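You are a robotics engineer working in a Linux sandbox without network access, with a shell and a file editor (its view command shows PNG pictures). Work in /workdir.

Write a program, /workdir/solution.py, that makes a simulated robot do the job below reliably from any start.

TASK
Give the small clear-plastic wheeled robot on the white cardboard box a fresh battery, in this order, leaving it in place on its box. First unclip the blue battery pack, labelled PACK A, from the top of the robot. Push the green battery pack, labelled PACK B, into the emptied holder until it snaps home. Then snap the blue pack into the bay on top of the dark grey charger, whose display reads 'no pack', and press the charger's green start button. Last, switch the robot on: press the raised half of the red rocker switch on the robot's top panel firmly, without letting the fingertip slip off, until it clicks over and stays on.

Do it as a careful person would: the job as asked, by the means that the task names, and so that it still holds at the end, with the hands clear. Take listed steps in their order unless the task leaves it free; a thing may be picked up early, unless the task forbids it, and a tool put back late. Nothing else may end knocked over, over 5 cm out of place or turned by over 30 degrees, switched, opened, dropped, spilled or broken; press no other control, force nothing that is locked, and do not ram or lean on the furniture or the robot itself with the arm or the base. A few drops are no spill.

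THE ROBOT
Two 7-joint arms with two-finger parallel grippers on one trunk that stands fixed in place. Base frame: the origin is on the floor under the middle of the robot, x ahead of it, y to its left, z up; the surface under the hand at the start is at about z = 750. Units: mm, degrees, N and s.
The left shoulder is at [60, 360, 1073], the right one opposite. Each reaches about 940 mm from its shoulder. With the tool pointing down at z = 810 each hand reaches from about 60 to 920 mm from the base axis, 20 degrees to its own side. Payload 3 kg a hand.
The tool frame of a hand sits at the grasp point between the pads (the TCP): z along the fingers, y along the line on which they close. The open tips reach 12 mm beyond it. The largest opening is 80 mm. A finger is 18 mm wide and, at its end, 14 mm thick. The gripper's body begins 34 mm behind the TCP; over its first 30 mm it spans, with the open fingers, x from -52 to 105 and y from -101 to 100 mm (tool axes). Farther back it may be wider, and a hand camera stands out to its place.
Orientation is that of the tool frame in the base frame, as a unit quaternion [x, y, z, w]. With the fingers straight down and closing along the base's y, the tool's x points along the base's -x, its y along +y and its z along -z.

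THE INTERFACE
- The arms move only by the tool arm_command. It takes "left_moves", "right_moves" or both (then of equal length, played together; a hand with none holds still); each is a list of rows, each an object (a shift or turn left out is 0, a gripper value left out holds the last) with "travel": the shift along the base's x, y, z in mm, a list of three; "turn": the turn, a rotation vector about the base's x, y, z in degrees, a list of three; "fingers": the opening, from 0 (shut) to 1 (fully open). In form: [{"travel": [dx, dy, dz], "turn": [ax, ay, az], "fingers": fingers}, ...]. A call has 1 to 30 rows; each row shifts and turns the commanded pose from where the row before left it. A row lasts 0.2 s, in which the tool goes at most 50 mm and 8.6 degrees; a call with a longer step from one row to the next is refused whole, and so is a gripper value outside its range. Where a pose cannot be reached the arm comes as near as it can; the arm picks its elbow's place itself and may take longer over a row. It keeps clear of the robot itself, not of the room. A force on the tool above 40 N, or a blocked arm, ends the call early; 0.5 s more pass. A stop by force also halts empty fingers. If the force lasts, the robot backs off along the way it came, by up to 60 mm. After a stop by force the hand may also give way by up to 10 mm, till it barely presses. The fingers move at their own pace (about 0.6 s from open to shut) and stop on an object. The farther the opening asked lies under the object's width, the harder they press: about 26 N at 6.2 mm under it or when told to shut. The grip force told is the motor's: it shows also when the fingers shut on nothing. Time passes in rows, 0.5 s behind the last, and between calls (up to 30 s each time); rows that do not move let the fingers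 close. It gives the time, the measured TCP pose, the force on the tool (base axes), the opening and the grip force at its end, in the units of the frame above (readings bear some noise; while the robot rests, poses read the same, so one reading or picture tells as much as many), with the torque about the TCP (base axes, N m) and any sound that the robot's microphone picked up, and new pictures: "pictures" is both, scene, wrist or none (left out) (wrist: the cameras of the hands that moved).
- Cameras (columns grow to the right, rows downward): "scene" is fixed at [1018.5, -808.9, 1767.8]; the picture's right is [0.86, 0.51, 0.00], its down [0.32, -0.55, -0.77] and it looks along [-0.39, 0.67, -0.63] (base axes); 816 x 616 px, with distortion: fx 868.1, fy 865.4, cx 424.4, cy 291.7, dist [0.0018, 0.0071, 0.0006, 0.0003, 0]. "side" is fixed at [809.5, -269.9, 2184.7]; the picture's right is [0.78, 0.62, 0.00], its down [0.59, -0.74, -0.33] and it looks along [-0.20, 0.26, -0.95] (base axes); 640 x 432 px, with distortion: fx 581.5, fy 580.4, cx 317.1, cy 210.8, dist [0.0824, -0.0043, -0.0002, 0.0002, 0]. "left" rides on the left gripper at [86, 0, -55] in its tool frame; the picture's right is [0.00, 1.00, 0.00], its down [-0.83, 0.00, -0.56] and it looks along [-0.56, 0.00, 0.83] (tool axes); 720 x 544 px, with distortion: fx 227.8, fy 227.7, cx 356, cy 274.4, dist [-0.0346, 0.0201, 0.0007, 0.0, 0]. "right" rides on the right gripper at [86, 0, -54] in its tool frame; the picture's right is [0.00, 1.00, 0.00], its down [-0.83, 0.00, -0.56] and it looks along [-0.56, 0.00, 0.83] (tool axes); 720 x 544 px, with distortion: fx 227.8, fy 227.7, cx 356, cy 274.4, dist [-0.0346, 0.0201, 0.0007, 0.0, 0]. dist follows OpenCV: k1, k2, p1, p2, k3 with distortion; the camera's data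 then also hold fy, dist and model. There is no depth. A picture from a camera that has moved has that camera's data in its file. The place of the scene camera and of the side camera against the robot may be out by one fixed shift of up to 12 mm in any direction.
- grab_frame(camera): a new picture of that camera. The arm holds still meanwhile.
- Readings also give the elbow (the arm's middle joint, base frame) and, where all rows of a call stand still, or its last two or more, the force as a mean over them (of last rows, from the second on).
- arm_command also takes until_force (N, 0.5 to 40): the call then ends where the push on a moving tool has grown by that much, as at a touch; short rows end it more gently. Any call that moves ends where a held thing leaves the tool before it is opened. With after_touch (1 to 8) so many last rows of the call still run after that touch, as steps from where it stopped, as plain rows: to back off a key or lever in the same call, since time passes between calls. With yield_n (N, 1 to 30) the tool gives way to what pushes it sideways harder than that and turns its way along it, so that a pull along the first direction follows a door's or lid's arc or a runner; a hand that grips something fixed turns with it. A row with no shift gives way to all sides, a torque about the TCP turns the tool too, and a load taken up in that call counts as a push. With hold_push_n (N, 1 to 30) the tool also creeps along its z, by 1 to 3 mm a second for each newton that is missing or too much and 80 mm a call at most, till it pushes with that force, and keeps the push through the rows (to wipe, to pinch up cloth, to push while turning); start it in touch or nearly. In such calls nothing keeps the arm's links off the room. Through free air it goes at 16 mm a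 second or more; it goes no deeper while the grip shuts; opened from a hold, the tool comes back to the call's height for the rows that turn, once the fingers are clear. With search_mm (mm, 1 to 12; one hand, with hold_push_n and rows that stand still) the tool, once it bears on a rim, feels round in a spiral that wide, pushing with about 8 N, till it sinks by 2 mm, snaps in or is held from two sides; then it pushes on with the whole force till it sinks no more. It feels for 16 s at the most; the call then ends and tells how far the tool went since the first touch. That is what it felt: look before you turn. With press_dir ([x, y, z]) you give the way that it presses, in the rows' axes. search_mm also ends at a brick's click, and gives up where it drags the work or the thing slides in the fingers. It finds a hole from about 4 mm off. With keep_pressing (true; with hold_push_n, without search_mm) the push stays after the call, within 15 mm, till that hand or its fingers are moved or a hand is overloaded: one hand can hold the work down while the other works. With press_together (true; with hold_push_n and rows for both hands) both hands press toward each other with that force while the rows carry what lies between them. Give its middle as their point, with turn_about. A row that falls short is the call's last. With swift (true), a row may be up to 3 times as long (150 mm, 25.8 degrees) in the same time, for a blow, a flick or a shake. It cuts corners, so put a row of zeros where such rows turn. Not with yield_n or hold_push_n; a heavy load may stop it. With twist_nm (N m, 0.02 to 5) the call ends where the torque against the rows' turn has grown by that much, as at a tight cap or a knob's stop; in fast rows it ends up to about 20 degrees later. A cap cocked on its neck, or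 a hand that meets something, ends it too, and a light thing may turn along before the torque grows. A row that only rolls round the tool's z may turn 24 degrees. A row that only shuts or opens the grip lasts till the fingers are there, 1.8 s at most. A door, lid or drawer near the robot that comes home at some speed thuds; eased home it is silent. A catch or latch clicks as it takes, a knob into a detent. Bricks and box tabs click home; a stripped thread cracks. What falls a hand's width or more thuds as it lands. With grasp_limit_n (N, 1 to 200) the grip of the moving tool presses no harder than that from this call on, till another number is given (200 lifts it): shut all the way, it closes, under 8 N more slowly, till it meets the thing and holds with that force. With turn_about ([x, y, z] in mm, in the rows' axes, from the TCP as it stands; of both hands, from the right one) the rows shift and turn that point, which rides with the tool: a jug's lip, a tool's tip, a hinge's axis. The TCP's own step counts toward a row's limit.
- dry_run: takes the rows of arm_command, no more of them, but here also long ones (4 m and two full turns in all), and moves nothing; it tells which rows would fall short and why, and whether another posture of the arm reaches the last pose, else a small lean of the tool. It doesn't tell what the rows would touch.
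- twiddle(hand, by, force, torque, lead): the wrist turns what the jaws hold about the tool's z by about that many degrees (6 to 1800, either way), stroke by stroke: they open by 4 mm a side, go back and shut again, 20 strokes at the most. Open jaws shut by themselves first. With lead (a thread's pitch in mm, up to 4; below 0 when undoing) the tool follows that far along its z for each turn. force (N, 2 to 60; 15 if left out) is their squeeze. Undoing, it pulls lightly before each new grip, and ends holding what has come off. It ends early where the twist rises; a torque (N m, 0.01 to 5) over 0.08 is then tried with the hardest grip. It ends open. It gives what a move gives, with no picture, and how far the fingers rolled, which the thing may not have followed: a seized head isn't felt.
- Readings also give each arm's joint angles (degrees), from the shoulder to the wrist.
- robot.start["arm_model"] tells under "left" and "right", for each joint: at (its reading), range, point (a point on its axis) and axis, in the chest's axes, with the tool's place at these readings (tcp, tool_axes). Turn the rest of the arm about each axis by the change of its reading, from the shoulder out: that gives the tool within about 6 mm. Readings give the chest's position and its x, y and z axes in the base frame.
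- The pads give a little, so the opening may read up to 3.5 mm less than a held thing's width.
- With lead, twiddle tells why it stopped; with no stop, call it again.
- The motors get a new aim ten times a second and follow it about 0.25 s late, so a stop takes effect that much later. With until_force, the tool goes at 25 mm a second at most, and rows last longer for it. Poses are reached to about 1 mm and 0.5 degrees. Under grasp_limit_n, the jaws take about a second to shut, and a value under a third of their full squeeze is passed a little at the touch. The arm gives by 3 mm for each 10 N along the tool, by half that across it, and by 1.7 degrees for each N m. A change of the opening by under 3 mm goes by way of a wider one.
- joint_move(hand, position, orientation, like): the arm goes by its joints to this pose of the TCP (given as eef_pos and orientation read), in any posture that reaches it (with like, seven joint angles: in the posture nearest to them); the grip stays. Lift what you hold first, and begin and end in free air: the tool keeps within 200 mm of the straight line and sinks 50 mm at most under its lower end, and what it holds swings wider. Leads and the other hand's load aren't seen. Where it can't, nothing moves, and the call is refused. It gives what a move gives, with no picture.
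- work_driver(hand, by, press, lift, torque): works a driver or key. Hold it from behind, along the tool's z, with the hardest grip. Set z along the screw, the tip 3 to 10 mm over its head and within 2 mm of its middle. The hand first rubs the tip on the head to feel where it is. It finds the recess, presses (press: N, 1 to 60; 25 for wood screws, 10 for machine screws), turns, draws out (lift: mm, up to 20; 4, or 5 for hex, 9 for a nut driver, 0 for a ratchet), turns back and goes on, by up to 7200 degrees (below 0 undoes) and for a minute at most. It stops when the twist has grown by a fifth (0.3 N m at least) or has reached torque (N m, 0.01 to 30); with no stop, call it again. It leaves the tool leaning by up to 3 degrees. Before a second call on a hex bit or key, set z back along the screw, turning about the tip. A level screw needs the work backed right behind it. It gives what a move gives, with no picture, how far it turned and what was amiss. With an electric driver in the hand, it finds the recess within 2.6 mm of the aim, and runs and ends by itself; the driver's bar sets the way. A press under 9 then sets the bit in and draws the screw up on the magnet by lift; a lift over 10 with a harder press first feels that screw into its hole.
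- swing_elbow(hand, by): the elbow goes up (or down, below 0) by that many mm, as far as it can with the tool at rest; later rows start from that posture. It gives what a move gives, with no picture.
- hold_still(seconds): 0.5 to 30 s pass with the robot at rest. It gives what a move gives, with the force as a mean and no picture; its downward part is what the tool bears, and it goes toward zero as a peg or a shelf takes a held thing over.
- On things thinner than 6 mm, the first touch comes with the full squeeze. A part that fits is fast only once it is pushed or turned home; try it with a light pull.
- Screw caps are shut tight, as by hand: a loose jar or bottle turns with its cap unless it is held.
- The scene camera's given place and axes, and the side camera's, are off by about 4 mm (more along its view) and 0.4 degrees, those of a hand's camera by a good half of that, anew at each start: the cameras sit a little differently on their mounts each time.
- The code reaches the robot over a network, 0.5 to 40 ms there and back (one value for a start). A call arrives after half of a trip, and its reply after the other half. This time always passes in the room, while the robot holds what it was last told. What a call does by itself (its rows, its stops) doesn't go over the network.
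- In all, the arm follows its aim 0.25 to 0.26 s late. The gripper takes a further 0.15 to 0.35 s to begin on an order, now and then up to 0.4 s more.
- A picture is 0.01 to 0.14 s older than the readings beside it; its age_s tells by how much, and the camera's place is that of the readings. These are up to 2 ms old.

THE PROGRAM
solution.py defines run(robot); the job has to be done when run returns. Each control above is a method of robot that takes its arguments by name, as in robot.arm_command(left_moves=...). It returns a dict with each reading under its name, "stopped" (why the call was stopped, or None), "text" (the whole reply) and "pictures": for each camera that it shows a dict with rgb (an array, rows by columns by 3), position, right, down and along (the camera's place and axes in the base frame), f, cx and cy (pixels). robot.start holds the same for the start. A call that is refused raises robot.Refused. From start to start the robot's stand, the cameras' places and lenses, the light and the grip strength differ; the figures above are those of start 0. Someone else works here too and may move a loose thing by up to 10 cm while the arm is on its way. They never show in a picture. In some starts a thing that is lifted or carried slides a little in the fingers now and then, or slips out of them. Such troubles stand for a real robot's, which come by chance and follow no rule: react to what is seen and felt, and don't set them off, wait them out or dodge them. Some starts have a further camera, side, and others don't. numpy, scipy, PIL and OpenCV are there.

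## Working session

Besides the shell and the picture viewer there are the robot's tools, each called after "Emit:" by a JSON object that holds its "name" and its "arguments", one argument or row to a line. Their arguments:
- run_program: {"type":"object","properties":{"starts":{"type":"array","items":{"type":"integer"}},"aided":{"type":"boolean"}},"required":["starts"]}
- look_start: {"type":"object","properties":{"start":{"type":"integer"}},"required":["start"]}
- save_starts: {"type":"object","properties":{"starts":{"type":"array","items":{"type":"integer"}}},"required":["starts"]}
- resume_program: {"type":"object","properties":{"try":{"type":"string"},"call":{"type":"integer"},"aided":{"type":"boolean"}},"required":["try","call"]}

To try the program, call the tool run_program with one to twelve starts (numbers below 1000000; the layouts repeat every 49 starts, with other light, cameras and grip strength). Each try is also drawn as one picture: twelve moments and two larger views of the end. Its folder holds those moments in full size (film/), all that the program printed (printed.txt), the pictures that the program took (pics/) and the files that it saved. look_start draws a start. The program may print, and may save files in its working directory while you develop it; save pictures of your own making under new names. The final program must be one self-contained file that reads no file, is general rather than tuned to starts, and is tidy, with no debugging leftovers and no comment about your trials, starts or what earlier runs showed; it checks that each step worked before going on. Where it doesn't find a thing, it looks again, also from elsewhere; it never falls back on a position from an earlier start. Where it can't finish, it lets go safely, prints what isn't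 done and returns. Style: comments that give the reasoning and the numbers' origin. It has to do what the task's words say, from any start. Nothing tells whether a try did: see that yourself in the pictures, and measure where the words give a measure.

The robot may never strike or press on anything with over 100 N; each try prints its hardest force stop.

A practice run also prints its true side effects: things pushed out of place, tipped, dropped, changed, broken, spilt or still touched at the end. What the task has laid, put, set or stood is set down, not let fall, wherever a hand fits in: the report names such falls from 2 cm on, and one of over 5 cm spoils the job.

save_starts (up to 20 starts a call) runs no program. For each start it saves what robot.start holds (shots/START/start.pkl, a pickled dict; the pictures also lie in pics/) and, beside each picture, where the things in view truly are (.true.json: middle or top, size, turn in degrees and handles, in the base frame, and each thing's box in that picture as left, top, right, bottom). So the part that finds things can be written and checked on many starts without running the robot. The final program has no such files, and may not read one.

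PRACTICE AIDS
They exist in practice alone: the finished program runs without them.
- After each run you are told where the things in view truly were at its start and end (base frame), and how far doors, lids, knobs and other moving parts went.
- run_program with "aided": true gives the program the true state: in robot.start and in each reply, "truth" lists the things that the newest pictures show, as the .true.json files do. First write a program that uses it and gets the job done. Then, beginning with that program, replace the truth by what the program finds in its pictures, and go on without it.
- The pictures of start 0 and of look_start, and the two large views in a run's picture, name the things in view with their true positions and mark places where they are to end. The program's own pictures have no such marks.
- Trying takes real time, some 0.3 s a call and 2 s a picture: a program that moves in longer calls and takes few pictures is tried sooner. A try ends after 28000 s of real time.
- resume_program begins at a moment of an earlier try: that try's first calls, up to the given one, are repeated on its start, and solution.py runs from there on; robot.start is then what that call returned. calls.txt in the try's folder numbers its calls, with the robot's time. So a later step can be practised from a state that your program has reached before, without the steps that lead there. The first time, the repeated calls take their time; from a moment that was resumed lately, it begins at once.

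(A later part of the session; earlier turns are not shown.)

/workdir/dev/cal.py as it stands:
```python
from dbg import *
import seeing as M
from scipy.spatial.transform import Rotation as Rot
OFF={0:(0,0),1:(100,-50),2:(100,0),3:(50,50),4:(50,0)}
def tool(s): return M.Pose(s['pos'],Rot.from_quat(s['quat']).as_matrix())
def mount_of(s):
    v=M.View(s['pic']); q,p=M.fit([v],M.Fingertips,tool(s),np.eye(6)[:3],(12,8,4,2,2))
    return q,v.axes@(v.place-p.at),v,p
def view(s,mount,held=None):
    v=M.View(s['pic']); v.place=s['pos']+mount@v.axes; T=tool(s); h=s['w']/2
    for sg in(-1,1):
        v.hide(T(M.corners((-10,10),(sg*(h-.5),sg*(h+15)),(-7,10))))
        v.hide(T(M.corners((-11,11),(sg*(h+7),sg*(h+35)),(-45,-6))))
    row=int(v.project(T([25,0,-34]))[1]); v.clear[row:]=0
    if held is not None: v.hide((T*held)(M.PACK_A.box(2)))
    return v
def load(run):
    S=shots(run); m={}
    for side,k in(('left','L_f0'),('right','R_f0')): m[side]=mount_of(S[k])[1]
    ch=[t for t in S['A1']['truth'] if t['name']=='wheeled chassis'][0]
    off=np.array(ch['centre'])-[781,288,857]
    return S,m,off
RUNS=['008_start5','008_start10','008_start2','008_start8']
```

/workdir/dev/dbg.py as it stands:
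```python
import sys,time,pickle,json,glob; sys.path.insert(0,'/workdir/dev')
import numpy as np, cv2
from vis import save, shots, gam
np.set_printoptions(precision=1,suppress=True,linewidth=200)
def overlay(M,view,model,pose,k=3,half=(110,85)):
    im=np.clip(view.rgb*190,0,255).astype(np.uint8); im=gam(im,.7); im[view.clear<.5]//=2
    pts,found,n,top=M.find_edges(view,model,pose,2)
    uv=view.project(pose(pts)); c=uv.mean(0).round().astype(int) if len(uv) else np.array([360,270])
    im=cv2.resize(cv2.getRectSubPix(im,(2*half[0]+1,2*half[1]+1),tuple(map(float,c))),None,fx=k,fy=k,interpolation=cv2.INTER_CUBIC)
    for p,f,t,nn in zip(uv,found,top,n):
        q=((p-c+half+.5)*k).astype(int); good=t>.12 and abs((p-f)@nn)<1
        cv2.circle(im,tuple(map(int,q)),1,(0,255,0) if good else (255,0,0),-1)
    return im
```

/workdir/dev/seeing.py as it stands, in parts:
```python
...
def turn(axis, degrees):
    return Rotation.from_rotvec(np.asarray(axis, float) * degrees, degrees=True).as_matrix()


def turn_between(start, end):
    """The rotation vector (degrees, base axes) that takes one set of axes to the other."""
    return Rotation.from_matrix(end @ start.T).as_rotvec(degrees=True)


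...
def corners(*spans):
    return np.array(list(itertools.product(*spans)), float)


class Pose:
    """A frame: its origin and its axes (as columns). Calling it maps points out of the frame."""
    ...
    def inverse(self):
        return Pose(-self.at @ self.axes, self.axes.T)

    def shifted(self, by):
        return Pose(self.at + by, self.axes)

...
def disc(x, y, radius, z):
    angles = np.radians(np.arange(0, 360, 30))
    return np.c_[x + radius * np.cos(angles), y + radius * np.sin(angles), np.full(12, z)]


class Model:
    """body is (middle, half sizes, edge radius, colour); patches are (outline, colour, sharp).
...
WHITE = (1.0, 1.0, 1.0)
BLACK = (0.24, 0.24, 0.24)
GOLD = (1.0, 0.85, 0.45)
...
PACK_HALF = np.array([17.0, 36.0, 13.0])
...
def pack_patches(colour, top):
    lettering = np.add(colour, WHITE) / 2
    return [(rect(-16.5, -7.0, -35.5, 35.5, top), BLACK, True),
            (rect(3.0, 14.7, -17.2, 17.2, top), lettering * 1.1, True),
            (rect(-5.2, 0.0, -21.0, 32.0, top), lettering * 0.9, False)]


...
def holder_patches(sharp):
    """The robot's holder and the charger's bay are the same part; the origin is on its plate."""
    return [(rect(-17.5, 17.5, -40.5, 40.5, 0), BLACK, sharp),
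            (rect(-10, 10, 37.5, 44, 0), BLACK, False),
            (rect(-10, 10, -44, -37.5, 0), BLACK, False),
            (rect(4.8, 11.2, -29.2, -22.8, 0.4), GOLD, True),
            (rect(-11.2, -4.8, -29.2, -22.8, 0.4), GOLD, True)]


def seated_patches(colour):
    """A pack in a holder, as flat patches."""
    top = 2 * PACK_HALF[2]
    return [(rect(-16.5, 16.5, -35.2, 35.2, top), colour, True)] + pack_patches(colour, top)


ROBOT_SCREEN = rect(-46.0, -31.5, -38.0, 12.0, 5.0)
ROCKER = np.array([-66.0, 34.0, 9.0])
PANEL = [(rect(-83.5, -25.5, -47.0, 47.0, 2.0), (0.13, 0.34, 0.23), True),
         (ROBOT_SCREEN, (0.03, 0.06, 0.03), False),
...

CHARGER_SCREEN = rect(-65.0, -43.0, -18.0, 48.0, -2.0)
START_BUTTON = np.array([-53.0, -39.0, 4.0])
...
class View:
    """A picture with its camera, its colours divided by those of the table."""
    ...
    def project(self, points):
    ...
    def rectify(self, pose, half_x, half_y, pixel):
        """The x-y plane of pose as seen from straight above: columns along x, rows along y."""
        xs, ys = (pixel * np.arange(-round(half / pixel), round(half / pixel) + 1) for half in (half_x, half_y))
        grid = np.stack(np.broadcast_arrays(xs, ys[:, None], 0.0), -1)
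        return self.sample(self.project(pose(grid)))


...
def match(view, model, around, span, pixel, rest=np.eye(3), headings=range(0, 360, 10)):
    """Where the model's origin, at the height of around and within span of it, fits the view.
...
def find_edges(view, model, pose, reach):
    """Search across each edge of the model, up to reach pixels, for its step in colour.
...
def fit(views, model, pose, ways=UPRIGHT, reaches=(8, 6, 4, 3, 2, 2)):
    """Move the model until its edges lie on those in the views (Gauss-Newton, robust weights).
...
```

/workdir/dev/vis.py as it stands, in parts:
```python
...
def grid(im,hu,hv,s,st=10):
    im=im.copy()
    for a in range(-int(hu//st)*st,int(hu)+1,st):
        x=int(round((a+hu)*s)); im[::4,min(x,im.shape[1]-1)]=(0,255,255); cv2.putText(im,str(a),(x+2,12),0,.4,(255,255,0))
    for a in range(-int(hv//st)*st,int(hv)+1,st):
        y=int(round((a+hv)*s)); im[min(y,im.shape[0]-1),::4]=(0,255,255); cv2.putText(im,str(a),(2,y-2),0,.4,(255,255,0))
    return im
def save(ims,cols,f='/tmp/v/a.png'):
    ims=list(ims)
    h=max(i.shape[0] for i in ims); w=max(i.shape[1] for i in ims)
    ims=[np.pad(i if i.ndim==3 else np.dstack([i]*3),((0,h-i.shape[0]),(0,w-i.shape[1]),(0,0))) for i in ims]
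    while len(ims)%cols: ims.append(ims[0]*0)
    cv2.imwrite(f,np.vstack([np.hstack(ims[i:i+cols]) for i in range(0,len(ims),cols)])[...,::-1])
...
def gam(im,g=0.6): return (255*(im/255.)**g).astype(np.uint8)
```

View /tmp/v/a.png

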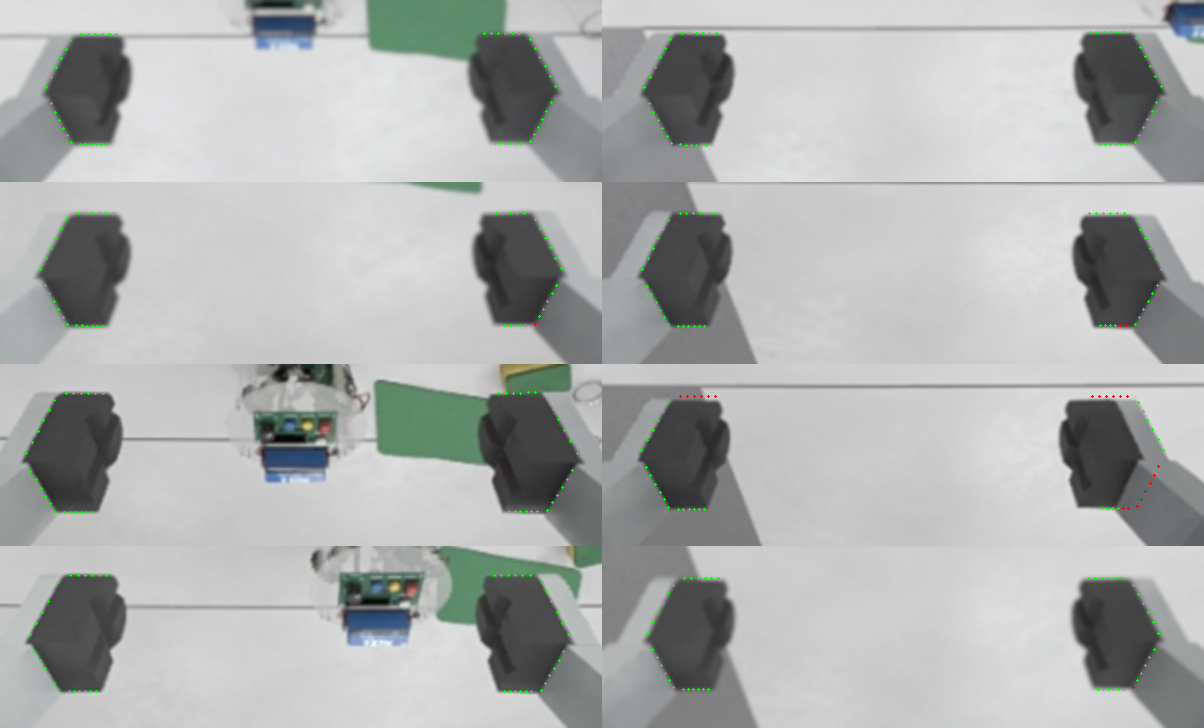

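```bash
cd /workdir/dev; cat > t3.py <<'E'
from cal import *
def mount2(v,T):
    best=max((M.fit([v],M.Fingertips,T.shifted(d@v.axes),np.eye(6)[:3],(6,4,2,2)) for d in M.corners((-4,0,4),(-2,2),(-4,4))),key=lambda r:r[0])
    return best[0],v.axes@(v.place-best[1].at)
out=[]
t0=time.time()
for n in range(40):
    st=pickle.load(open(f'/workdir/shots/{n}/start.pkl','rb'))
    row=[]
    for side in('left','right'):
        T=M.Pose(st[side+'_eef_pos'],Rot.from_quat(st[side+'_orientation']).as_matrix())
        q,m=mount2(M.View(st['pictures'][side]),T); row+= [round(q,2),m.round(1).tolist()]; out.append([q,*m])
    if min(row[0],row[2])<.95: print(n,row)
out=np.array(out); print(out.mean(0),out.std(0),out.min(0),out.max(0),(time.time()-t0)/80)
E
python t3.py
```

```text
6 [1.0, [-1.0, -40.5, -92.7], 0.92, [2.2, -41.0, -91.3]]
9 [0.92, [0.8, -40.7, -99.0], 1.0, [-0.4, -40.3, -99.3]]
15 [0.94, [0.9, -40.0, -96.7], 0.88, [-0.0, -40.6, -92.4]]
23 [0.94, [-1.9, -38.5, -97.4], 1.0, [-1.6, -40.1, -91.0]]
25 [0.92, [-1.9, -42.7, -93.3], 1.0, [-1.1, -37.2, -95.6]]
27 [0.9, [-4.1, -38.1, -88.1], 1.0, [1.8, -39.9, -94.5]]
[  1.    0.2 -39.8 -93.8] [0.  1.5 1.5 2.9] [   0.9   -4.1  -42.9 -101. ] [  1.    4.4 -36.8 -85.7] 0.16262015104293823
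```

```bash
cd /workdir/dev; python - <<'E'
s=open('cal.py').read()
s=s.replace("""    v=M.View(s['pic']); q,p=M.fit([v],M.Fingertips,tool(s),np.eye(6)[:3],(12,8,4,2,2))
""","""    v=M.View(s['pic']); T=tool(s)
    q,p=max((M.fit([v],M.Fingertips,T.shifted(d@v.axes),np.eye(6)[:3],(6,4,2,2)) for d in M.corners((-4,0,4),(-2,2),(-4,4))),key=lambda r:r[0])
""")
open('cal.py','w').write(s)
E
cat > t4.py <<'E'
from cal import *
from vis import grid
ims=[]
def rect(v,P,z,hx,hy,s):
    rgb,seen=v.rectify(P.shifted([0,0,z]),hx,hy,1/s); im=gam(np.clip(rgb*190,0,255).astype(np.uint8),.6); im[~seen]//=2
    return grid(im,hx,hy,s)
S,m,off=load('008_start5')
P=M.Pose(np.array([824.2,281.5,917])+off)
Q=P.shifted([-40,0,0])
for k,z in[('A1',3),('A3',3),('A7',3),('A8',3)]:
    ims.append(rect(view(S[k],m['left']),Q,z,70,60,4.5))
save(ims,2)
E
python t4.py
```

```text
(no output)
```

View /tmp/v/a.png

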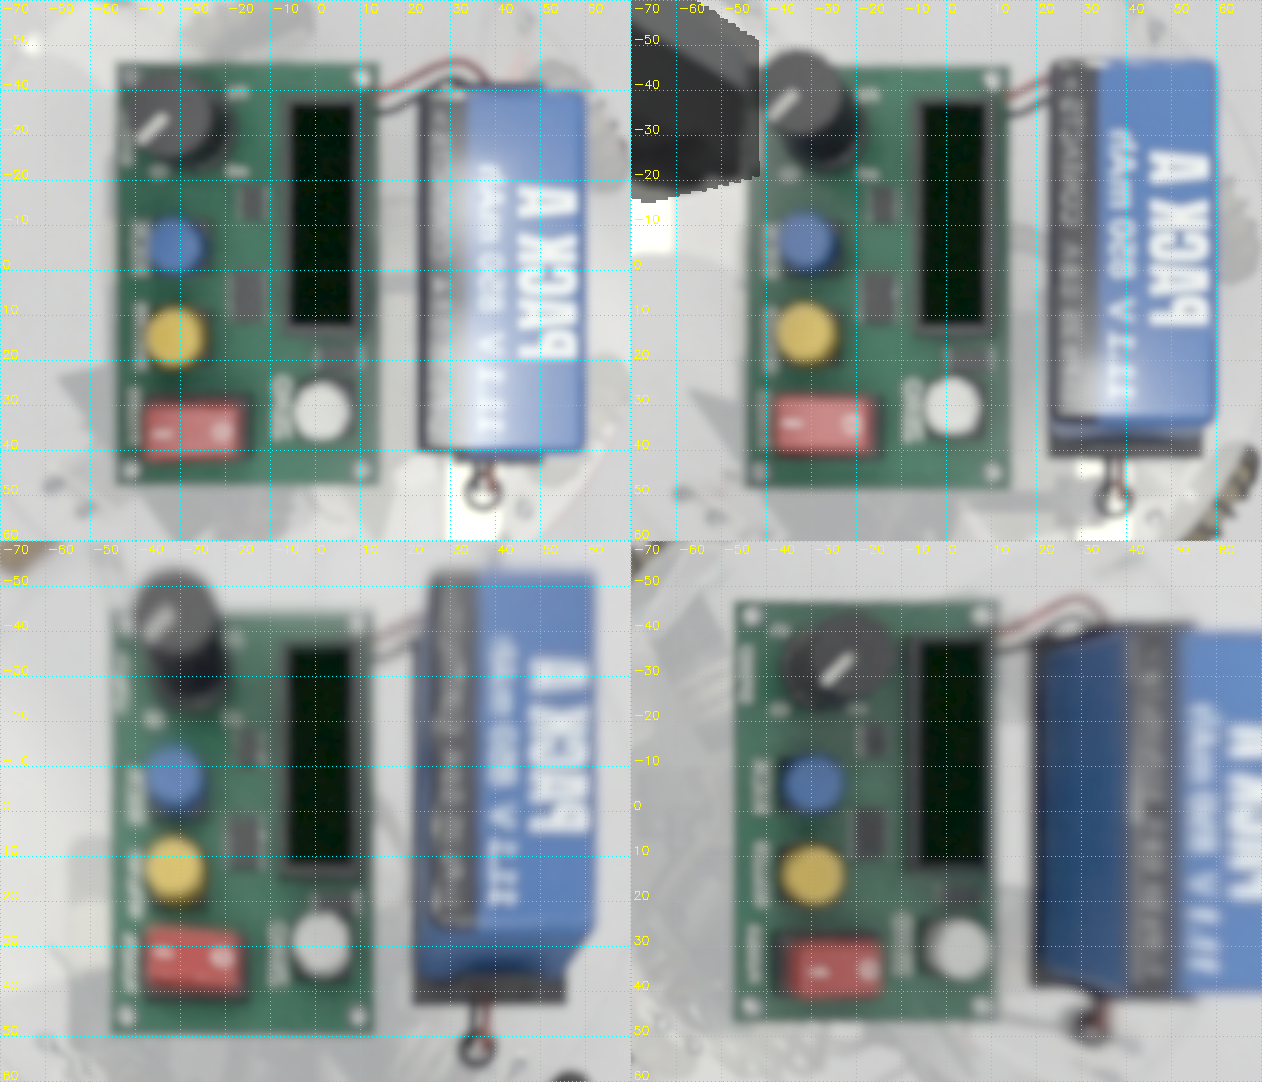

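```bash
cd /workdir/dev; cat > ba.py <<'E'
from cal import *
from scipy.optimize import least_squares
np.set_printoptions(precision=2)
def bundle(data,spec,fixed=(),iters=4,free_pose=False,fitbias=True):
    """data: list of (start idx, view, tcp, pose). spec: list of (name,kind,params,colour,sharp)"""
    th=[np.array(s[2],float) for s in spec]; ns=max(d[0] for d in data)+1
    mk=lambda kind,p: M.rect(*p) if kind=='r' else M.disc(*p)
    x_cam=np.zeros(3+3*ns+(4*ns if free_pose else 0))
    def cam(d,xc):
        import copy
        i,v,tcp,pose=d; v=copy.copy(v)
        Rm=M.turn(xc[3+3*i:6+3*i]@v.axes,1); v.place=tcp+Rm@(v.place+xc[:3]@v.axes-tcp); v.axes=v.axes@Rm.T
        if free_pose:
            e=xc[3+3*ns+4*i:][:4]; pose=M.Pose(pose.at+e[:3],M.turn(M.Z,e[3])@pose.axes)
        return v,pose
    for it in range(iters):
        patches=[(mk(s[1],p),s[3],s[4]) for s,p in zip(spec,th)]
        model=M.Model('x',patches); obs=[]
        for d in data:
            v,pose=cam(d,x_cam)
            pts,found,n,top=M.find_edges(v,model,pose,4 if it==0 else 2)
            for p,f,nn,t in zip(pts,found,n,top):
                if t<.15: continue
                best=None
                for k,(o,_,sh) in enumerate(patches):
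                    if not sh: continue
                    e=np.roll(o,-1,0)-o; fr=((p-o)*e).sum(1)/(e*e).sum(1); dist=np.linalg.norm(o+fr[:,None]*e-p,axis=1)+9*((fr<0)|(fr>1))
                    j=dist.argmin()
                    if dist[j]<1e-4: best=(k,j,fr[j])
                obs.append((data.index(d) if False else [id(x) for x in data].index(id(d)),*best,*f,*nn))
        obs=np.array(obs); sizes=np.cumsum([0]+[len(p) for p in th]); x0=np.r_[np.concatenate(th),x_cam]
        init=np.concatenate([s[2] for s in spec]); di,ki,ji=obs[:,:3].astype(int).T
        def res(x,raw=False):
            outl=np.zeros((len(spec),13,3))
            for k,s in enumerate(spec):
                o=mk(s[1],x[sizes[k]:sizes[k+1]]); outl[k,:len(o)]=o; outl[k,len(o)]=o[0]
            P=outl[ki,ji]*(1-obs[:,3:4])+outl[ki,ji+1]*obs[:,3:4]; r=np.zeros(len(obs)); xc=x[sizes[-1]:]
            for i,d in enumerate(data):
                v,pose=cam(d,xc); m=di==i; r[m]=((v.project(pose(P[m]))-obs[m,4:6])*obs[m,6:8]).sum(1)
            if raw: return r
            pri=np.r_[(x[:sizes[-1]]-init)*.05,xc[:3]*(.3 if fitbias else 100),xc[3:3+3*ns]*5,xc[3+3*ns:]*1.]
            return np.r_[r,pri]
        s_=least_squares(res,x0,loss='soft_l1',f_scale=.4,max_nfev=25); x=s_.x
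        th=[x[sizes[k]:sizes[k+1]] for k in range(len(spec))]; x_cam=x[sizes[-1]:]
    r=res(x,True)
    for k,(s,p) in enumerate(zip(spec,th)):
        if s[4]: print('%-8s'%s[0],p.round(1),'n',(ki==k).sum(),'mad %.2f'%np.median(np.abs(r[ki==k])))
    print('bias',x_cam[:3],'rot',x_cam[3:3+3*ns].reshape(-1,3),x_cam[3+3*ns:].reshape(-1,4))
E
cat > t5.py <<'E'
from ba import *
B=M.PACK_BLUE; L=np.add(B,1)/2
panel=[('pcb','r',(-85,-27,-46,47,0),(0.13,0.34,0.23),True),
 ('screen','r',(-45.5,-32,-37,12,4),(0.03,0.06,0.03),False),
 ('dial','d',(-67,-32,9.5,10),M.BLACK,False),
 ('zero','d',(-38.5,30.5,6.2,7.5),M.WHITE,True),
 ('roller','d',(-70.5,14.5,6.2,7.5),(0.90,0.72,0.20),True),
 ('kick','d',(-70.5,-5.5,6.2,7.5),(0.20,0.40,0.80),True),
 ('rocker','r',(-77,-55.5,28.5,40.5,9),(0.75,0.2,0.2),True)]
pack=[('top','r',(-16.5,16.5,-35.2,35.2,26),B,True),('stripe','r',(-16.5,-7,-35.5,35.5,26),M.BLACK,True),('letters','r',(3,14.7,-17.2,17.2,26),L*1.1,True),('small','r',(-5.2,0,-21,32,26),L*.9,False)]
data=[];data2=[]
for i,r in enumerate(RUNS):
    S,m,off=load(r); P=M.Pose(np.array([824.2,281.5,917])+off)
    for k in S:
        if k[0]=='A': data.append((i,view(S[k],m['left']),S[k]['pos'],P))
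bundle(data,panel+pack)
bundle(data,panel+pack,fitbias=False)
E
time python t5.py
```

```text
pcb      [-86.  -26.1 -47.4  48.3  -0.1] n 3006 mad 0.18
zero     [-38.2  30.6   5.9   6.8] n 358 mad 0.25
roller   [-70.1  14.5   6.    7. ] n 360 mad 0.23
kick     [-70.2  -5.4   5.8   7. ] n 335 mad 0.25
rocker   [-75.5 -56.3  29.   40.1   8.1] n 600 mad 0.30
top      [ -9.6  16.8 -36.3  37.6  22.8] n 1136 mad 0.49
stripe   [-16.7  -6.8 -35.7  35.9  25.1] n 1441 mad 0.28
letters  [  3.1  14.  -15.7  17.1  25.4] n 862 mad 0.22
bias [0.01 0.03 0.23] rot [[-0.11  0.16  0.04]
 [-0.04  0.22  0.14]
 [ 0.28  0.11 -0.15]
 [ 0.23  0.14 -0.05]] []
pcb      [-86.1 -26.1 -47.4  48.3   0.1] n 3007 mad 0.18
zero     [-38.2  30.6   5.9   7. ] n 358 mad 0.25
roller   [-70.1  14.5   6.    7.1] n 360 mad 0.23
kick     [-70.2  -5.4   5.8   7.1] n 335 mad 0.25
rocker   [-75.5 -56.3  29.   40.1   8.3] n 600 mad 0.30
top      [-16.1  16.8 -36.3  37.1  23. ] n 1179 mad 0.49
stripe   [-16.7  -6.8 -35.7  35.9  25.3] n 1442 mad 0.27
letters  [  3.1  14.1 -15.7  17.1  25.5] n 864 mad 0.22
bias [-0.  0.  0.] rot [[-0.16  0.16  0.04]
 [-0.09  0.22  0.14]
 [ 0.24  0.11 -0.15]
 [ 0.19  0.14 -0.05]] []
real	1m8.750s
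user	1m18.761s
sys	0m0.871s
```

```bash
cd /workdir/dev; cat > t6.py <<'E'
from ba import *
panel=[('pcb','r',(-86,-26,-47.8,47.8,0),(0.13,0.34,0.23),True),
 ('screen','r',(-45.5,-32,-37,12,4),(0.03,0.06,0.03),False),
 ('dial','d',(-67,-32,9.5,10),M.BLACK,False),
 ('zero','d',(-38,30,5.9,7),M.WHITE,True),
 ('roller','d',(-70,14,5.9,7),(0.90,0.72,0.20),True),
 ('kick','d',(-70,-6,5.9,7),(0.20,0.40,0.80),True),
 ('rocker','r',(-75.4,-56.1,28.5,39.5,8.3),(0.75,0.2,0.2),True)]
hold=[('plate','r',(-17.5,17.5,-40.5,40.5,0),M.BLACK,True),('g1','r',(4.8, 11.2, -29.2, -22.8, 0.4),M.GOLD,True),('g2','r',(-11.2, -4.8, -29.2, -22.8, 0.4),M.GOLD,True)]
data=[]; ims=[]
for i,r in enumerate(RUNS):
    S,m,off=load(r); P=M.Pose(np.array([824,282,917])+off)
    for k in S:
        if k[0]=='E':
            T=tool(S[k]); G=T.inverse()*M.Pose(T.at+[4,0,-16])
            v=view(S[k],m['left']); q,p=M.fit([v],M.PACK_A,T*G,M.ANY_WAY)
            if k=='E2': print(q,p.at-T.at,M.turn_between(np.eye(3),p.axes),[t['centre'] for t in S[k]['truth'] if t['name']=='battery pack'],p.at); ims.append(overlay(M,v,M.PACK_A,p))
            v=view(S[k],m['left'],T.inverse()*p)
            data.append((i,v,S[k]['pos'],P))
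            if k=='E2': ims.append(overlay(M,v,M.ROBOT_EMPTY,P))
save(ims[:4],2)
bundle(data,panel+hold,fitbias=False,iters=3)
E
time python t6.py
```

```text
0.8947368421052632 [  5.73  -0.24 -18.28] [0.3  0.05 0.13] [[734.0, 282.0, 989.0]] [733.83 281.66 987.62]
0.9122807017543859 [  5.72  -0.11 -16.68] [ 0.95 -0.13 -0.27] [[735.0, 283.0, 990.0]] [734.22 283.29 989.62]
0.8839285714285714 [  3.88  -0.26 -16.32] [ 0.58  0.06 -0.39] [[833.0, 281.0, 990.0]] [832.88 280.74 988.48]
0.8928571428571429 [  3.58  -0.11 -16.56] [ 1.    0.17 -0.51] [[784.0, 331.0, 989.0]] [783.58 331.09 988.34]
pcb      [-86.2 -26.  -47.8  48.1  -0.3] n 1260 mad 0.18
zero     [-38.1  30.2   5.8   6.6] n 190 mad 0.23
roller   [-70.1  14.2   6.    6.7] n 120 mad 0.15
kick     [-70.1  -5.8   5.6   6.8] n 121 mad 0.19
rocker   [-75.5 -56.4  28.8  39.6   8.4] n 236 mad 0.21
plate    [-18.1  17.9 -43.8  41.6  -2.1] n 1584 mad 0.25
g1       [  4.9  11.  -28.9 -22.7  -0.9] n 160 mad 0.17
g2       [-11.1  -5.1 -28.9 -22.7  -0.8] n 160 mad 0.16
bias [0. 0. 0.] rot [[-0.31  0.31  0.27]
 [-0.19  0.19 -0.05]
 [ 0.1  -0.02 -0.2 ]
 [ 0.05  0.08 -0.02]] []
real	0m14.959s
user	0m17.406s
sys	0m0.412s
```

View /tmp/v/a.png

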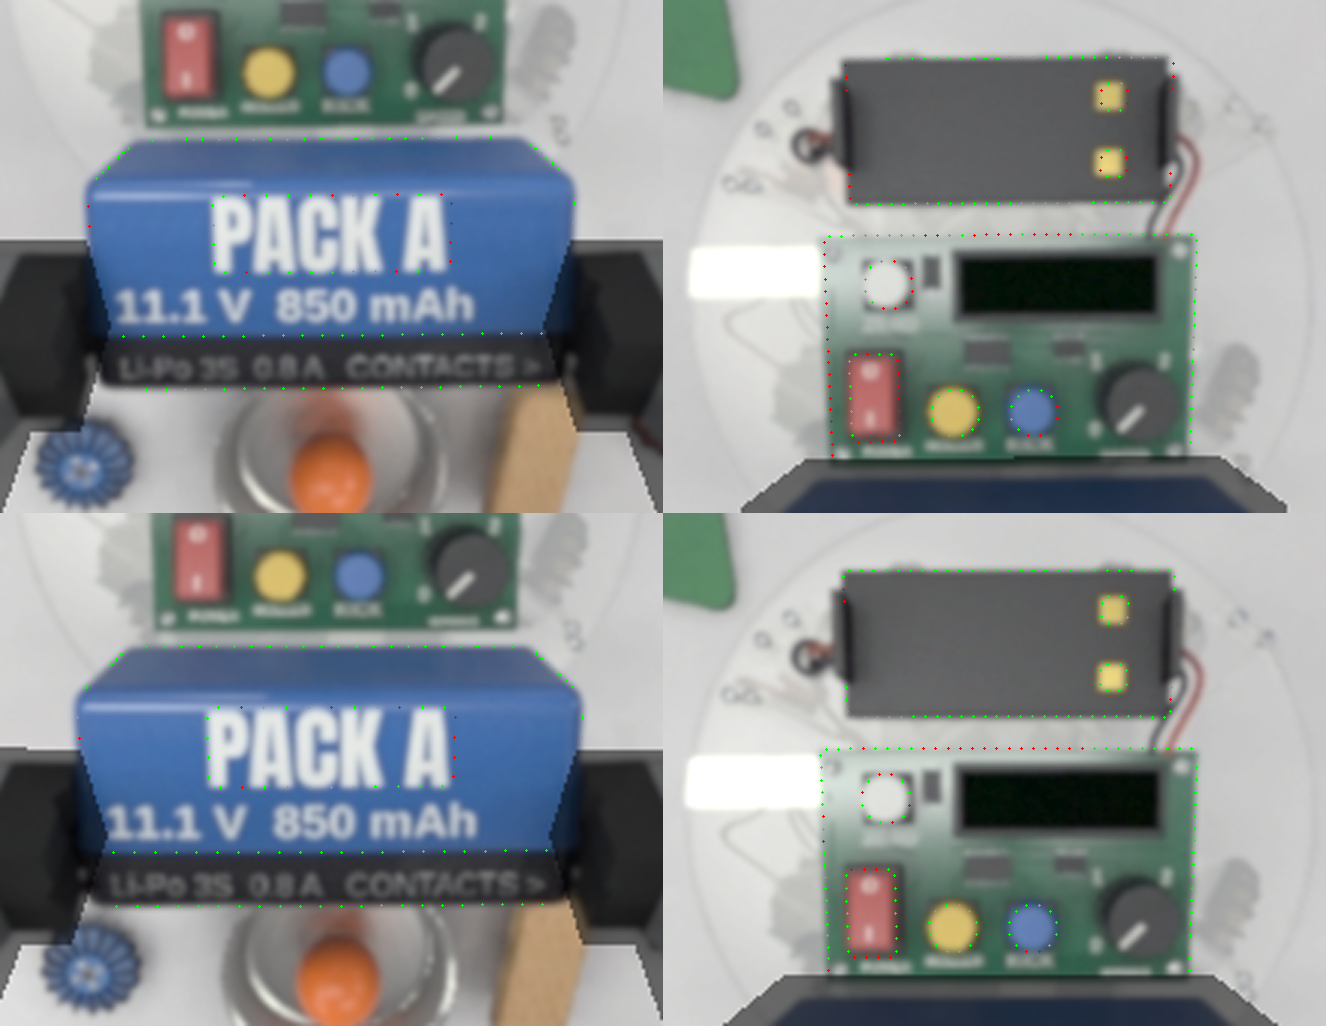

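```bash
cd /workdir/dev; python - <<'E'
s=open('p2_models.py').read()
s=s.replace("""    return [(rect(-16.5, -7.0, -35.5, 35.5, top), BLACK, True),
            (rect(3.0, 14.7, -17.2, 17.2, top), lettering * 1.1, True),""","""    return [(rect(-16.5, -6.9, -35.5, 35.5, top), BLACK, True),
            (rect(3.2, 14.2, -16.3, 16.5, top), lettering * 1.1, True),""")
s=s.replace("""    return [(rect(-17.5, 17.5, -40.5, 40.5, 0), BLACK, sharp),
            (rect(-10, 10, 37.5, 44, 0), BLACK, False),
            (rect(-10, 10, -44, -37.5, 0), BLACK, False),
            (rect(4.8, 11.2, -29.2, -22.8, 0.4), GOLD, True),
            (rect(-11.2, -4.8, -29.2, -22.8, 0.4), GOLD, True)]""","""    return [(rect(-17.9, 17.9, -41.2, 41.2, -1), BLACK, sharp),
            (rect(-14, 14, 37.5, 44, 0), BLACK, False),
            (rect(-14, 14, -44, -37.5, 0), BLACK, False),
            (rect(5, 11, -29, -23, 0), GOLD, True),
            (rect(-11, -5, -29, -23, 0), GOLD, True)]""")
a=s.index("PANEL = [");b=s.index("CHARGER_SCREEN")
s=s[:a]+"""PANEL = [(rect(-86.0, -26.0, -47.9, 47.9, 0.0), (0.13, 0.34, 0.23), True),
         (ROBOT_SCREEN, (0.03, 0.06, 0.03), False),
         (disc(-67.0, -32.0, 9.5, 10.0), BLACK, False),                     # speed dial
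         (disc(-38.0, 30.0, 5.9, 7.0), WHITE, True),                        # zero button
         (disc(-70.0, 14.0, 5.9, 7.0), (0.90, 0.72, 0.20), True),           # roller button
         (disc(-70.0, -6.0, 5.9, 7.0), (0.20, 0.40, 0.80), True),           # kick button
         (rect(-75.4, -56.2, 28.5, 39.5, 8.3), (0.75, 0.20, 0.20), True)]   # rocker

"""+s[b:]
s=s.replace('''def seated_patches(colour):
    """A pack in a holder, as flat patches."""
    top = 2 * PACK_HALF[2]
    return [(rect(-16.5, 16.5, -35.2, 35.2, top), colour, True)] + pack_patches(colour, top)''','''def seated_patches(colour):
    """A pack in a holder, as flat patches. Its outline is where the rounding begins, 3 mm down."""
    top = 2 * PACK_HALF[2]
    return [(rect(-16.5, 17.0, -36.3, 36.3, top - 3), colour, True)] + pack_patches(colour, top)''')
open('p2_models.py','w').write(s)
E
cat p1_geom.py p2_models.py p3_vision.py > seeing.py
cat > t7.py <<'E'
from cal import *
import collections
E=collections.defaultdict(list)
rng=np.random.default_rng(0)
for i,r in enumerate(RUNS):
    S,m,off=load(r)
    for k in S:
        held=None
        if k[0]=='A': mod,P=M.ROBOT_WITH_A,M.Pose(np.array([824,282,917])+off)
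        elif k[0]=='E':
            mod,P=M.ROBOT_EMPTY,M.Pose(np.array([824,282,917])+off)
            T=tool(S[k]); v=view(S[k],m['left']); q,p=M.fit([v],M.PACK_A,M.Pose(T.at+[4,0,-16]),M.ANY_WAY); held=T.inverse()*p
            tr=[t['centre'] for t in S[k]['truth'] if t['name']=='battery pack'][0]
            E['held'].append([q,*(p.at-tr),p.tilt])
        elif k[0]=='B': mod,P=M.PACK_B,M.Pose(np.array([525,-65,763])+off,M.turn(M.Z,24))
        elif k[0]=='C': mod,P=M.CHARGER_EMPTY,M.Pose(np.array([586,-200,787])+off)
        else: continue
        v=view(S[k],m[S[k]['cam']],held)
        q,p=M.fit([v],mod,M.Pose(P.at+rng.uniform(-3,3,3),M.turn(M.Z,rng.uniform(-3,3))@P.axes))
        E[k].append([q,*(p.at-P.at),p.heading-P.heading])
np.set_printoptions(precision=2)
for k,e in E.items(): e=np.array(e); print(k,len(e),'mean',e.mean(0),'sd',e.std(0),'minq %.2f'%e[:,0].min())
E
python t7.py
```

```text
C0 4 mean [ 0.98  0.78  0.47  0.13 -0.03] sd [0.   0.09 0.24 0.14 0.13] minq 0.98
C1 4 mean [ 0.99  0.72  0.15  0.06 -0.07] sd [0.   0.16 0.17 0.1  0.12] minq 0.98
C2 4 mean [ 0.92  0.69  0.18 -0.44 -0.12] sd [0.07 0.17 0.27 0.16 0.1 ] minq 0.81
C3 4 mean [ 0.8   0.7  -0.18 -0.22 -0.11] sd [0.   0.23 0.22 0.12 0.08] minq 0.79
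C4 4 mean [ 0.89  0.35 -0.35 -0.27 -0.11] sd [0.07 0.21 0.31 0.12 0.12] minq 0.78
C5 4 mean [ 0.98 -0.02 -0.33 -0.05 -0.09] sd [0.01 0.12 0.22 0.18 0.12] minq 0.96
B0 4 mean [ 0.95 -0.4   0.17 -1.26 -0.03] sd [0.02 0.26 0.41 0.87 0.1 ] minq 0.94
B1 4 mean [ 0.95 -0.24 -0.07 -1.22  0.05] sd [0.02 0.12 0.2  0.41 0.07] minq 0.92
B2 4 mean [ 0.97 -0.4  -0.05 -0.52  0.02] sd [0.02 0.29 0.27 0.1  0.12] minq 0.94
B3 4 mean [ 0.97  0.02 -0.29 -0.67 -0.01] sd [0.02 0.26 0.35 0.58 0.07] minq 0.95
A0 4 mean [ 0.92 -0.11  0.38 -0.49 -0.02] sd [0.01 0.38 0.28 0.19 0.09] minq 0.91
A1 4 mean [ 0.93 -0.01  0.22 -0.23 -0.06] sd [0.   0.2  0.23 0.22 0.09] minq 0.92
A2 4 mean [ 0.89  0.08  0.23 -0.25 -0.01] sd [0.03 0.27 0.37 0.2  0.11] minq 0.86
A3 4 mean [ 0.93 -0.09  0.25 -0.21  0.03] sd [0.   0.3  0.13 0.24 0.09] minq 0.92
A4 4 mean [ 0.91 -0.02  0.34  0.   -0.07] sd [0.01 0.16 0.25 0.23 0.14] minq 0.91
A5 4 mean [ 0.81  0.26  0.12  0.16 -0.02] sd [0.02 0.13 0.16 0.28 0.09] minq 0.79
A6 2 mean [ 0.63  0.58  0.55 -0.06  0.09] sd [0.02 0.11 0.13 0.03 0.08] minq 0.61
A7 2 mean [ 0.85 -0.35  0.17 -0.14 -0.06] sd [0.02 0.03 0.01 0.1  0.01] minq 0.83
A8 2 mean [ 0.82 -0.04 -0.32 -0.35  0.16] sd [0.01 0.26 0.02 0.06 0.04] minq 0.81
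held 20 mean [ 0.85 -0.35  0.2  -0.68  0.5 ] sd [0.08 0.3  0.31 0.37 0.27] minq 0.75
E0 4 mean [ 0.99  0.01  0.37 -0.28  0.02] sd [0.   0.23 0.42 0.18 0.2 ] minq 0.99
E1 4 mean [ 0.99  0.07  0.41 -0.42 -0.  ] sd [0.01 0.29 0.44 0.08 0.13] minq 0.97
E2 4 mean [ 0.93 -0.09  0.46 -0.32  0.06] sd [0.04 0.3  0.47 0.07 0.14] minq 0.88
E3 4 mean [ 0.98 -0.1   0.28 -0.42 -0.02] sd [0.01 0.33 0.48 0.12 0.16] minq 0.96
E4 4 mean [ 0.97  0.05  0.49 -0.56 -0.01] sd [0.04 0.37 0.49 0.16 0.14] minq 0.91
```

```bash
cd /workdir/dev; cat > t8.py <<'E'
from cal import *
st=pickle.load(open('/workdir/shots/0/start.pkl','rb'))
print([k for k in st])
for s in('left','right'):
    am=st['arm_model'][s]; print(s,type(am),am if not isinstance(am,dict) else {k:(v if k!='joints' else [(j['at'],j['range']) for j in v]) for k,v in am.items()})
P=[]
for n in range(40):
    st=pickle.load(open(f'/workdir/shots/{n}/start.pkl','rb')); P.append([*st['left_eef_pos'],*st['right_eef_pos'],*st['left_orientation'],*st['right_orientation'],st['left_grip_width']])
P=np.array(P); print(P.min(0),P.max(0))
for r in RUNS:
    S,m,off=load(r)
    for k in('L_over','R_over'):
        v=view(S[k],m[S[k]['cam']]); out=[]
        for mod,P in((M.ROBOT_WITH_A,[824,282,917]),(M.PACK_B,[525,-65,763]),(M.CHARGER_EMPTY,[586,-200,787])):
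            t0=time.time(); f=M.match(v,mod,np.array([620,50,P[2]]),480,3,headings=range(0,360,15))
            o=[]
            for sc,p in f[:3]:
                q,p2=M.fit([v],mod,p,np.eye(6)[[0,1,5]],(4,3,2,2)); o.append('%.2f q%.2f e%3.0f'%(sc,q,np.linalg.norm(p2.at-P-off)))
            out.append(' | '.join(o))
        print(r,k,'  ##  '.join(out),'%.1fs'%(time.time()-t0))
E
python t8.py; grep -h heard ../runs/00[5-8]*/printed.txt | cut -c1-200 | head -8; head -5 ../runs/008_start5/calls.txt | cut -c1-200
```

```text
['stopped', 'text', 'time', 'left_eef_pos', 'left_orientation', 'left_ft_force', 'left_moment', 'left_grip_width', 'left_grip_force', 'left_joint angles', 'left_elbow', 'right_eef_pos', 'right_orientation', 'right_ft_force', 'right_moment', 'right_grip_width', 'right_grip_force', 'right_joint angles', 'right_elbow', 'chest position', 'chest axes', 'pictures', 'arm_model']
left <class 'dict'> {'at': [1.31, -7.03, 2.14, 104.87, 0.26, 82.15, 3.38], 'range': [[-164.0, 164.0], [-99.0, 99.0], [-164.0, 164.0], [6.0, 174.0], [-164.0, 164.0], [-33.0, 179.0], [-209.0, 119.0]], 'point': [[60.0, 360.0, 0.0], [60.0, 360.0, 0.0], [21.4, 360.9, 313.6], [103.1, 355.9, 323.7], [494.0, 332.3, 353.0], [494.0, 332.3, 353.0], [581.9, 327.1, 246.0]], 'axis': [[0.0, 0.0, -1.0], [0.0228, 0.9997, 0.0], [0.1223, -0.0028, -0.9925], [0.0599, 0.9982, 0.0046], [-0.9889, 0.0587, 0.1366], [0.0593, 0.9982, 0.0], [0.0, 0.0, 1.0]], 'slides': [False, False, False, False, False, False, False], 'tcp': [581.9, 327.1, 146.0], 'tool_axes': [[-1.0, 0.0002, 0.0], [0.0002, 1.0, 0.0], [0.0, 0.0, -1.0]]}
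right <class 'dict'> {'at': [19.57, -6.64, 4.88, 106.71, 0.57, 79.91, 24.33], 'range': [[-164.0, 164.0], [-99.0, 99.0], [-164.0, 164.0], [6.0, 174.0], [-164.0, 164.0], [-33.0, 179.0], [-209.0, 119.0]], 'point': [[60.0, -360.0, 0.0], [60.0, -360.0, 0.0], [25.5, -372.2, 313.9], [100.1, -338.3, 323.4], [457.5, -175.9, 337.4], [457.5, -175.9, 337.4], [537.7, -139.6, 230.4]], 'axis': [[0.0, 0.0, 1.0], [-0.3349, 0.9422, 0.0], [-0.109, -0.0388, 0.9933], [-0.4134, 0.9105, -0.0099], [0.8972, 0.4055, -0.1751], [-0.4118, 0.9113, 0.0], [0.0, 0.0, -1.0]], 'slides': [False, False, False, False, False, False, False], 'tcp': [537.7, -139.6, 130.4], 'tool_axes': [[-1.0, 0.0002, 0.0], [0.0002, 1.0, 0.0], [0.0, 0.0, -1.0]]}
[ 403.5  205.2 1176.3  468.1 -254.9 1176.7    0.     1.     0.     0.     0.     1.     0.     0.    79.8] [ 616.3  418.7 1277.3  662.2  -70.6 1282.8    0.     1.     0.     0.     0.     1.     0.     0.    80.3]
008_start5 L_over 0.72 q0.83 e  1 | 0.43 q0.15 e 36 | 0.42 q0.17 e 29  ##  0.61 q1.00 e  3 | 0.49 q0.27 e639 | 0.49 q0.59 e125  ##  0.68 q0.91 e  3 | 0.60 q0.40 e 36 | 0.42 q0.21 e 74 1.0s
008_start5 R_over 0.39 q0.11 e513 | 0.39 q0.06 e590 | 0.38 q0.19 e514  ##  0.75 q0.95 e  2 | 0.46 q0.37 e153 | 0.45 q0.31 e117  ##  0.77 q0.98 e  2 | 0.46 q0.00 e473 | 0.43 q0.00 e461 0.9s
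008_start10 L_over 0.72 q0.82 e  2 | 0.43 q0.15 e 37 | 0.41 q0.19 e 33  ##  0.64 q1.00 e  4 | 0.52 q0.47 e158 | 0.51 q0.61 e123  ##  0.70 q0.85 e  5 | 0.56 q0.39 e 38 | 0.42 q0.22 e 60 0.8s
008_start10 R_over 0.39 q0.11 e518 | 0.38 q0.06 e586 | 0.38 q0.10 e597  ##  0.75 q0.98 e  3 | 0.47 q0.34 e152 | 0.47 q0.50 e117  ##  0.75 q0.98 e  3 | 0.45 q0.39 e 32 | 0.39 q0.23 e180 0.8s
008_start2 L_over 0.62 q0.81 e  2 | 0.40 q0.15 e543 | 0.39 q0.17 e 35  ##  0.68 q1.00 e  2 | 0.48 q0.40 e167 | 0.46 q0.53 e125  ##  0.68 q0.98 e  2 | 0.56 q0.42 e 34 | 0.46 q0.24 e548 0.9s
008_start2 R_over 0.40 q0.15 e304 | 0.40 q0.12 e139 | 0.39 q0.18 e215  ##  0.44 q0.32 e108 | 0.42 q0.29 e150 | 0.40 q0.36 e 14  ##  0.68 q0.98 e  2 | 0.44 q0.22 e474 | 0.42 q0.23 e484 0.9s
008_start8 L_over 0.66 q0.91 e  2 | 0.43 q0.14 e 45 | 0.42 q0.13 e 68  ##  0.69 q1.00 e  2 | 0.50 q0.52 e165 | 0.48 q0.66 e123  ##  0.69 q0.98 e  2 | 0.55 q0.40 e 35 | 0.43 q0.18 e257 0.9s
008_start8 R_over 0.41 q0.14 e224 | 0.41 q0.09 e145 | 0.40 q0.12 e553  ##  0.62 q0.88 e  4 | 0.52 q0.51 e112 | 0.48 q0.44 e147  ##  0.73 q0.97 e  4 | 0.44 q0.41 e 26 | 0.43 q0.00 e496 0.8s
pull2 t 31.3 [919.9 230.8 951.6] lag [-0.1 -1.2  1.1] [ 0.2 -0.   0.1] F [-0.1, 0.4, -0.3] M [0.01, 0.02, 0.01] w 71.6 33.6 q [   8.   59.    3.   52.   -9.   43. -166.] stop None ['heard: pop']
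  dn7 [920.1 231.5 946.5] cmd [920.2 231.5 946.4] F [-0.8, 0.5, -1.0] M [-0.2, 0.07, 0.0] w 71.5 None ['heard: snap']
  up [920.5 231.1 964.2] cmd [920.2 231.5 964.4] F [-0.6, 0.8, -0.1] M [0.01, -0.01, -0.02] w 71.5 None ['heard: pop']
  dn8 [919.9 232.  946.3] cmd [920.2 233.  944.4] F [-0.2, -1.4, 3.4] M [-0.22, 0.09, 0.06] w 71.5 None ['heard: snap']
  up [919.7 233.4 964.5] cmd [920.2 233.  964.4] F [-0.9, 0.2, -0.1] M [0.0, 0.0, 0.01] w 71.5 None ['heard: pop']
  dn7 [920.1 233.5 946.3] cmd [920.2 234.5 946.4] F [-1.4, -2.5, 0.5] M [-0.25, 0.07, 0.05] w 71.5 None ['heard: snap']
  up [920.3 234.2 964.3] cmd [920.2 234.5 964.4] F [0.8, 0.8, -0.1] M [-0.02, 0.02, 0.0] w 71.5 None ['heard: pop']
ins [ 681.1 -250.2  817.7] cmd [ 681.1 -250.2  817.7] F [0.2, -0.1, 0.8] M [0.02, 0.01, -0.01] w 71.1 stopped in row 7 (right hand): the force on the tool changed by as much as was asked; the commande
1 0.1 s dry_run
2 0.1 s dry_run
3 0.1 s dry_run
4 0.8 s arm_command
5 1.6 s arm_command
```

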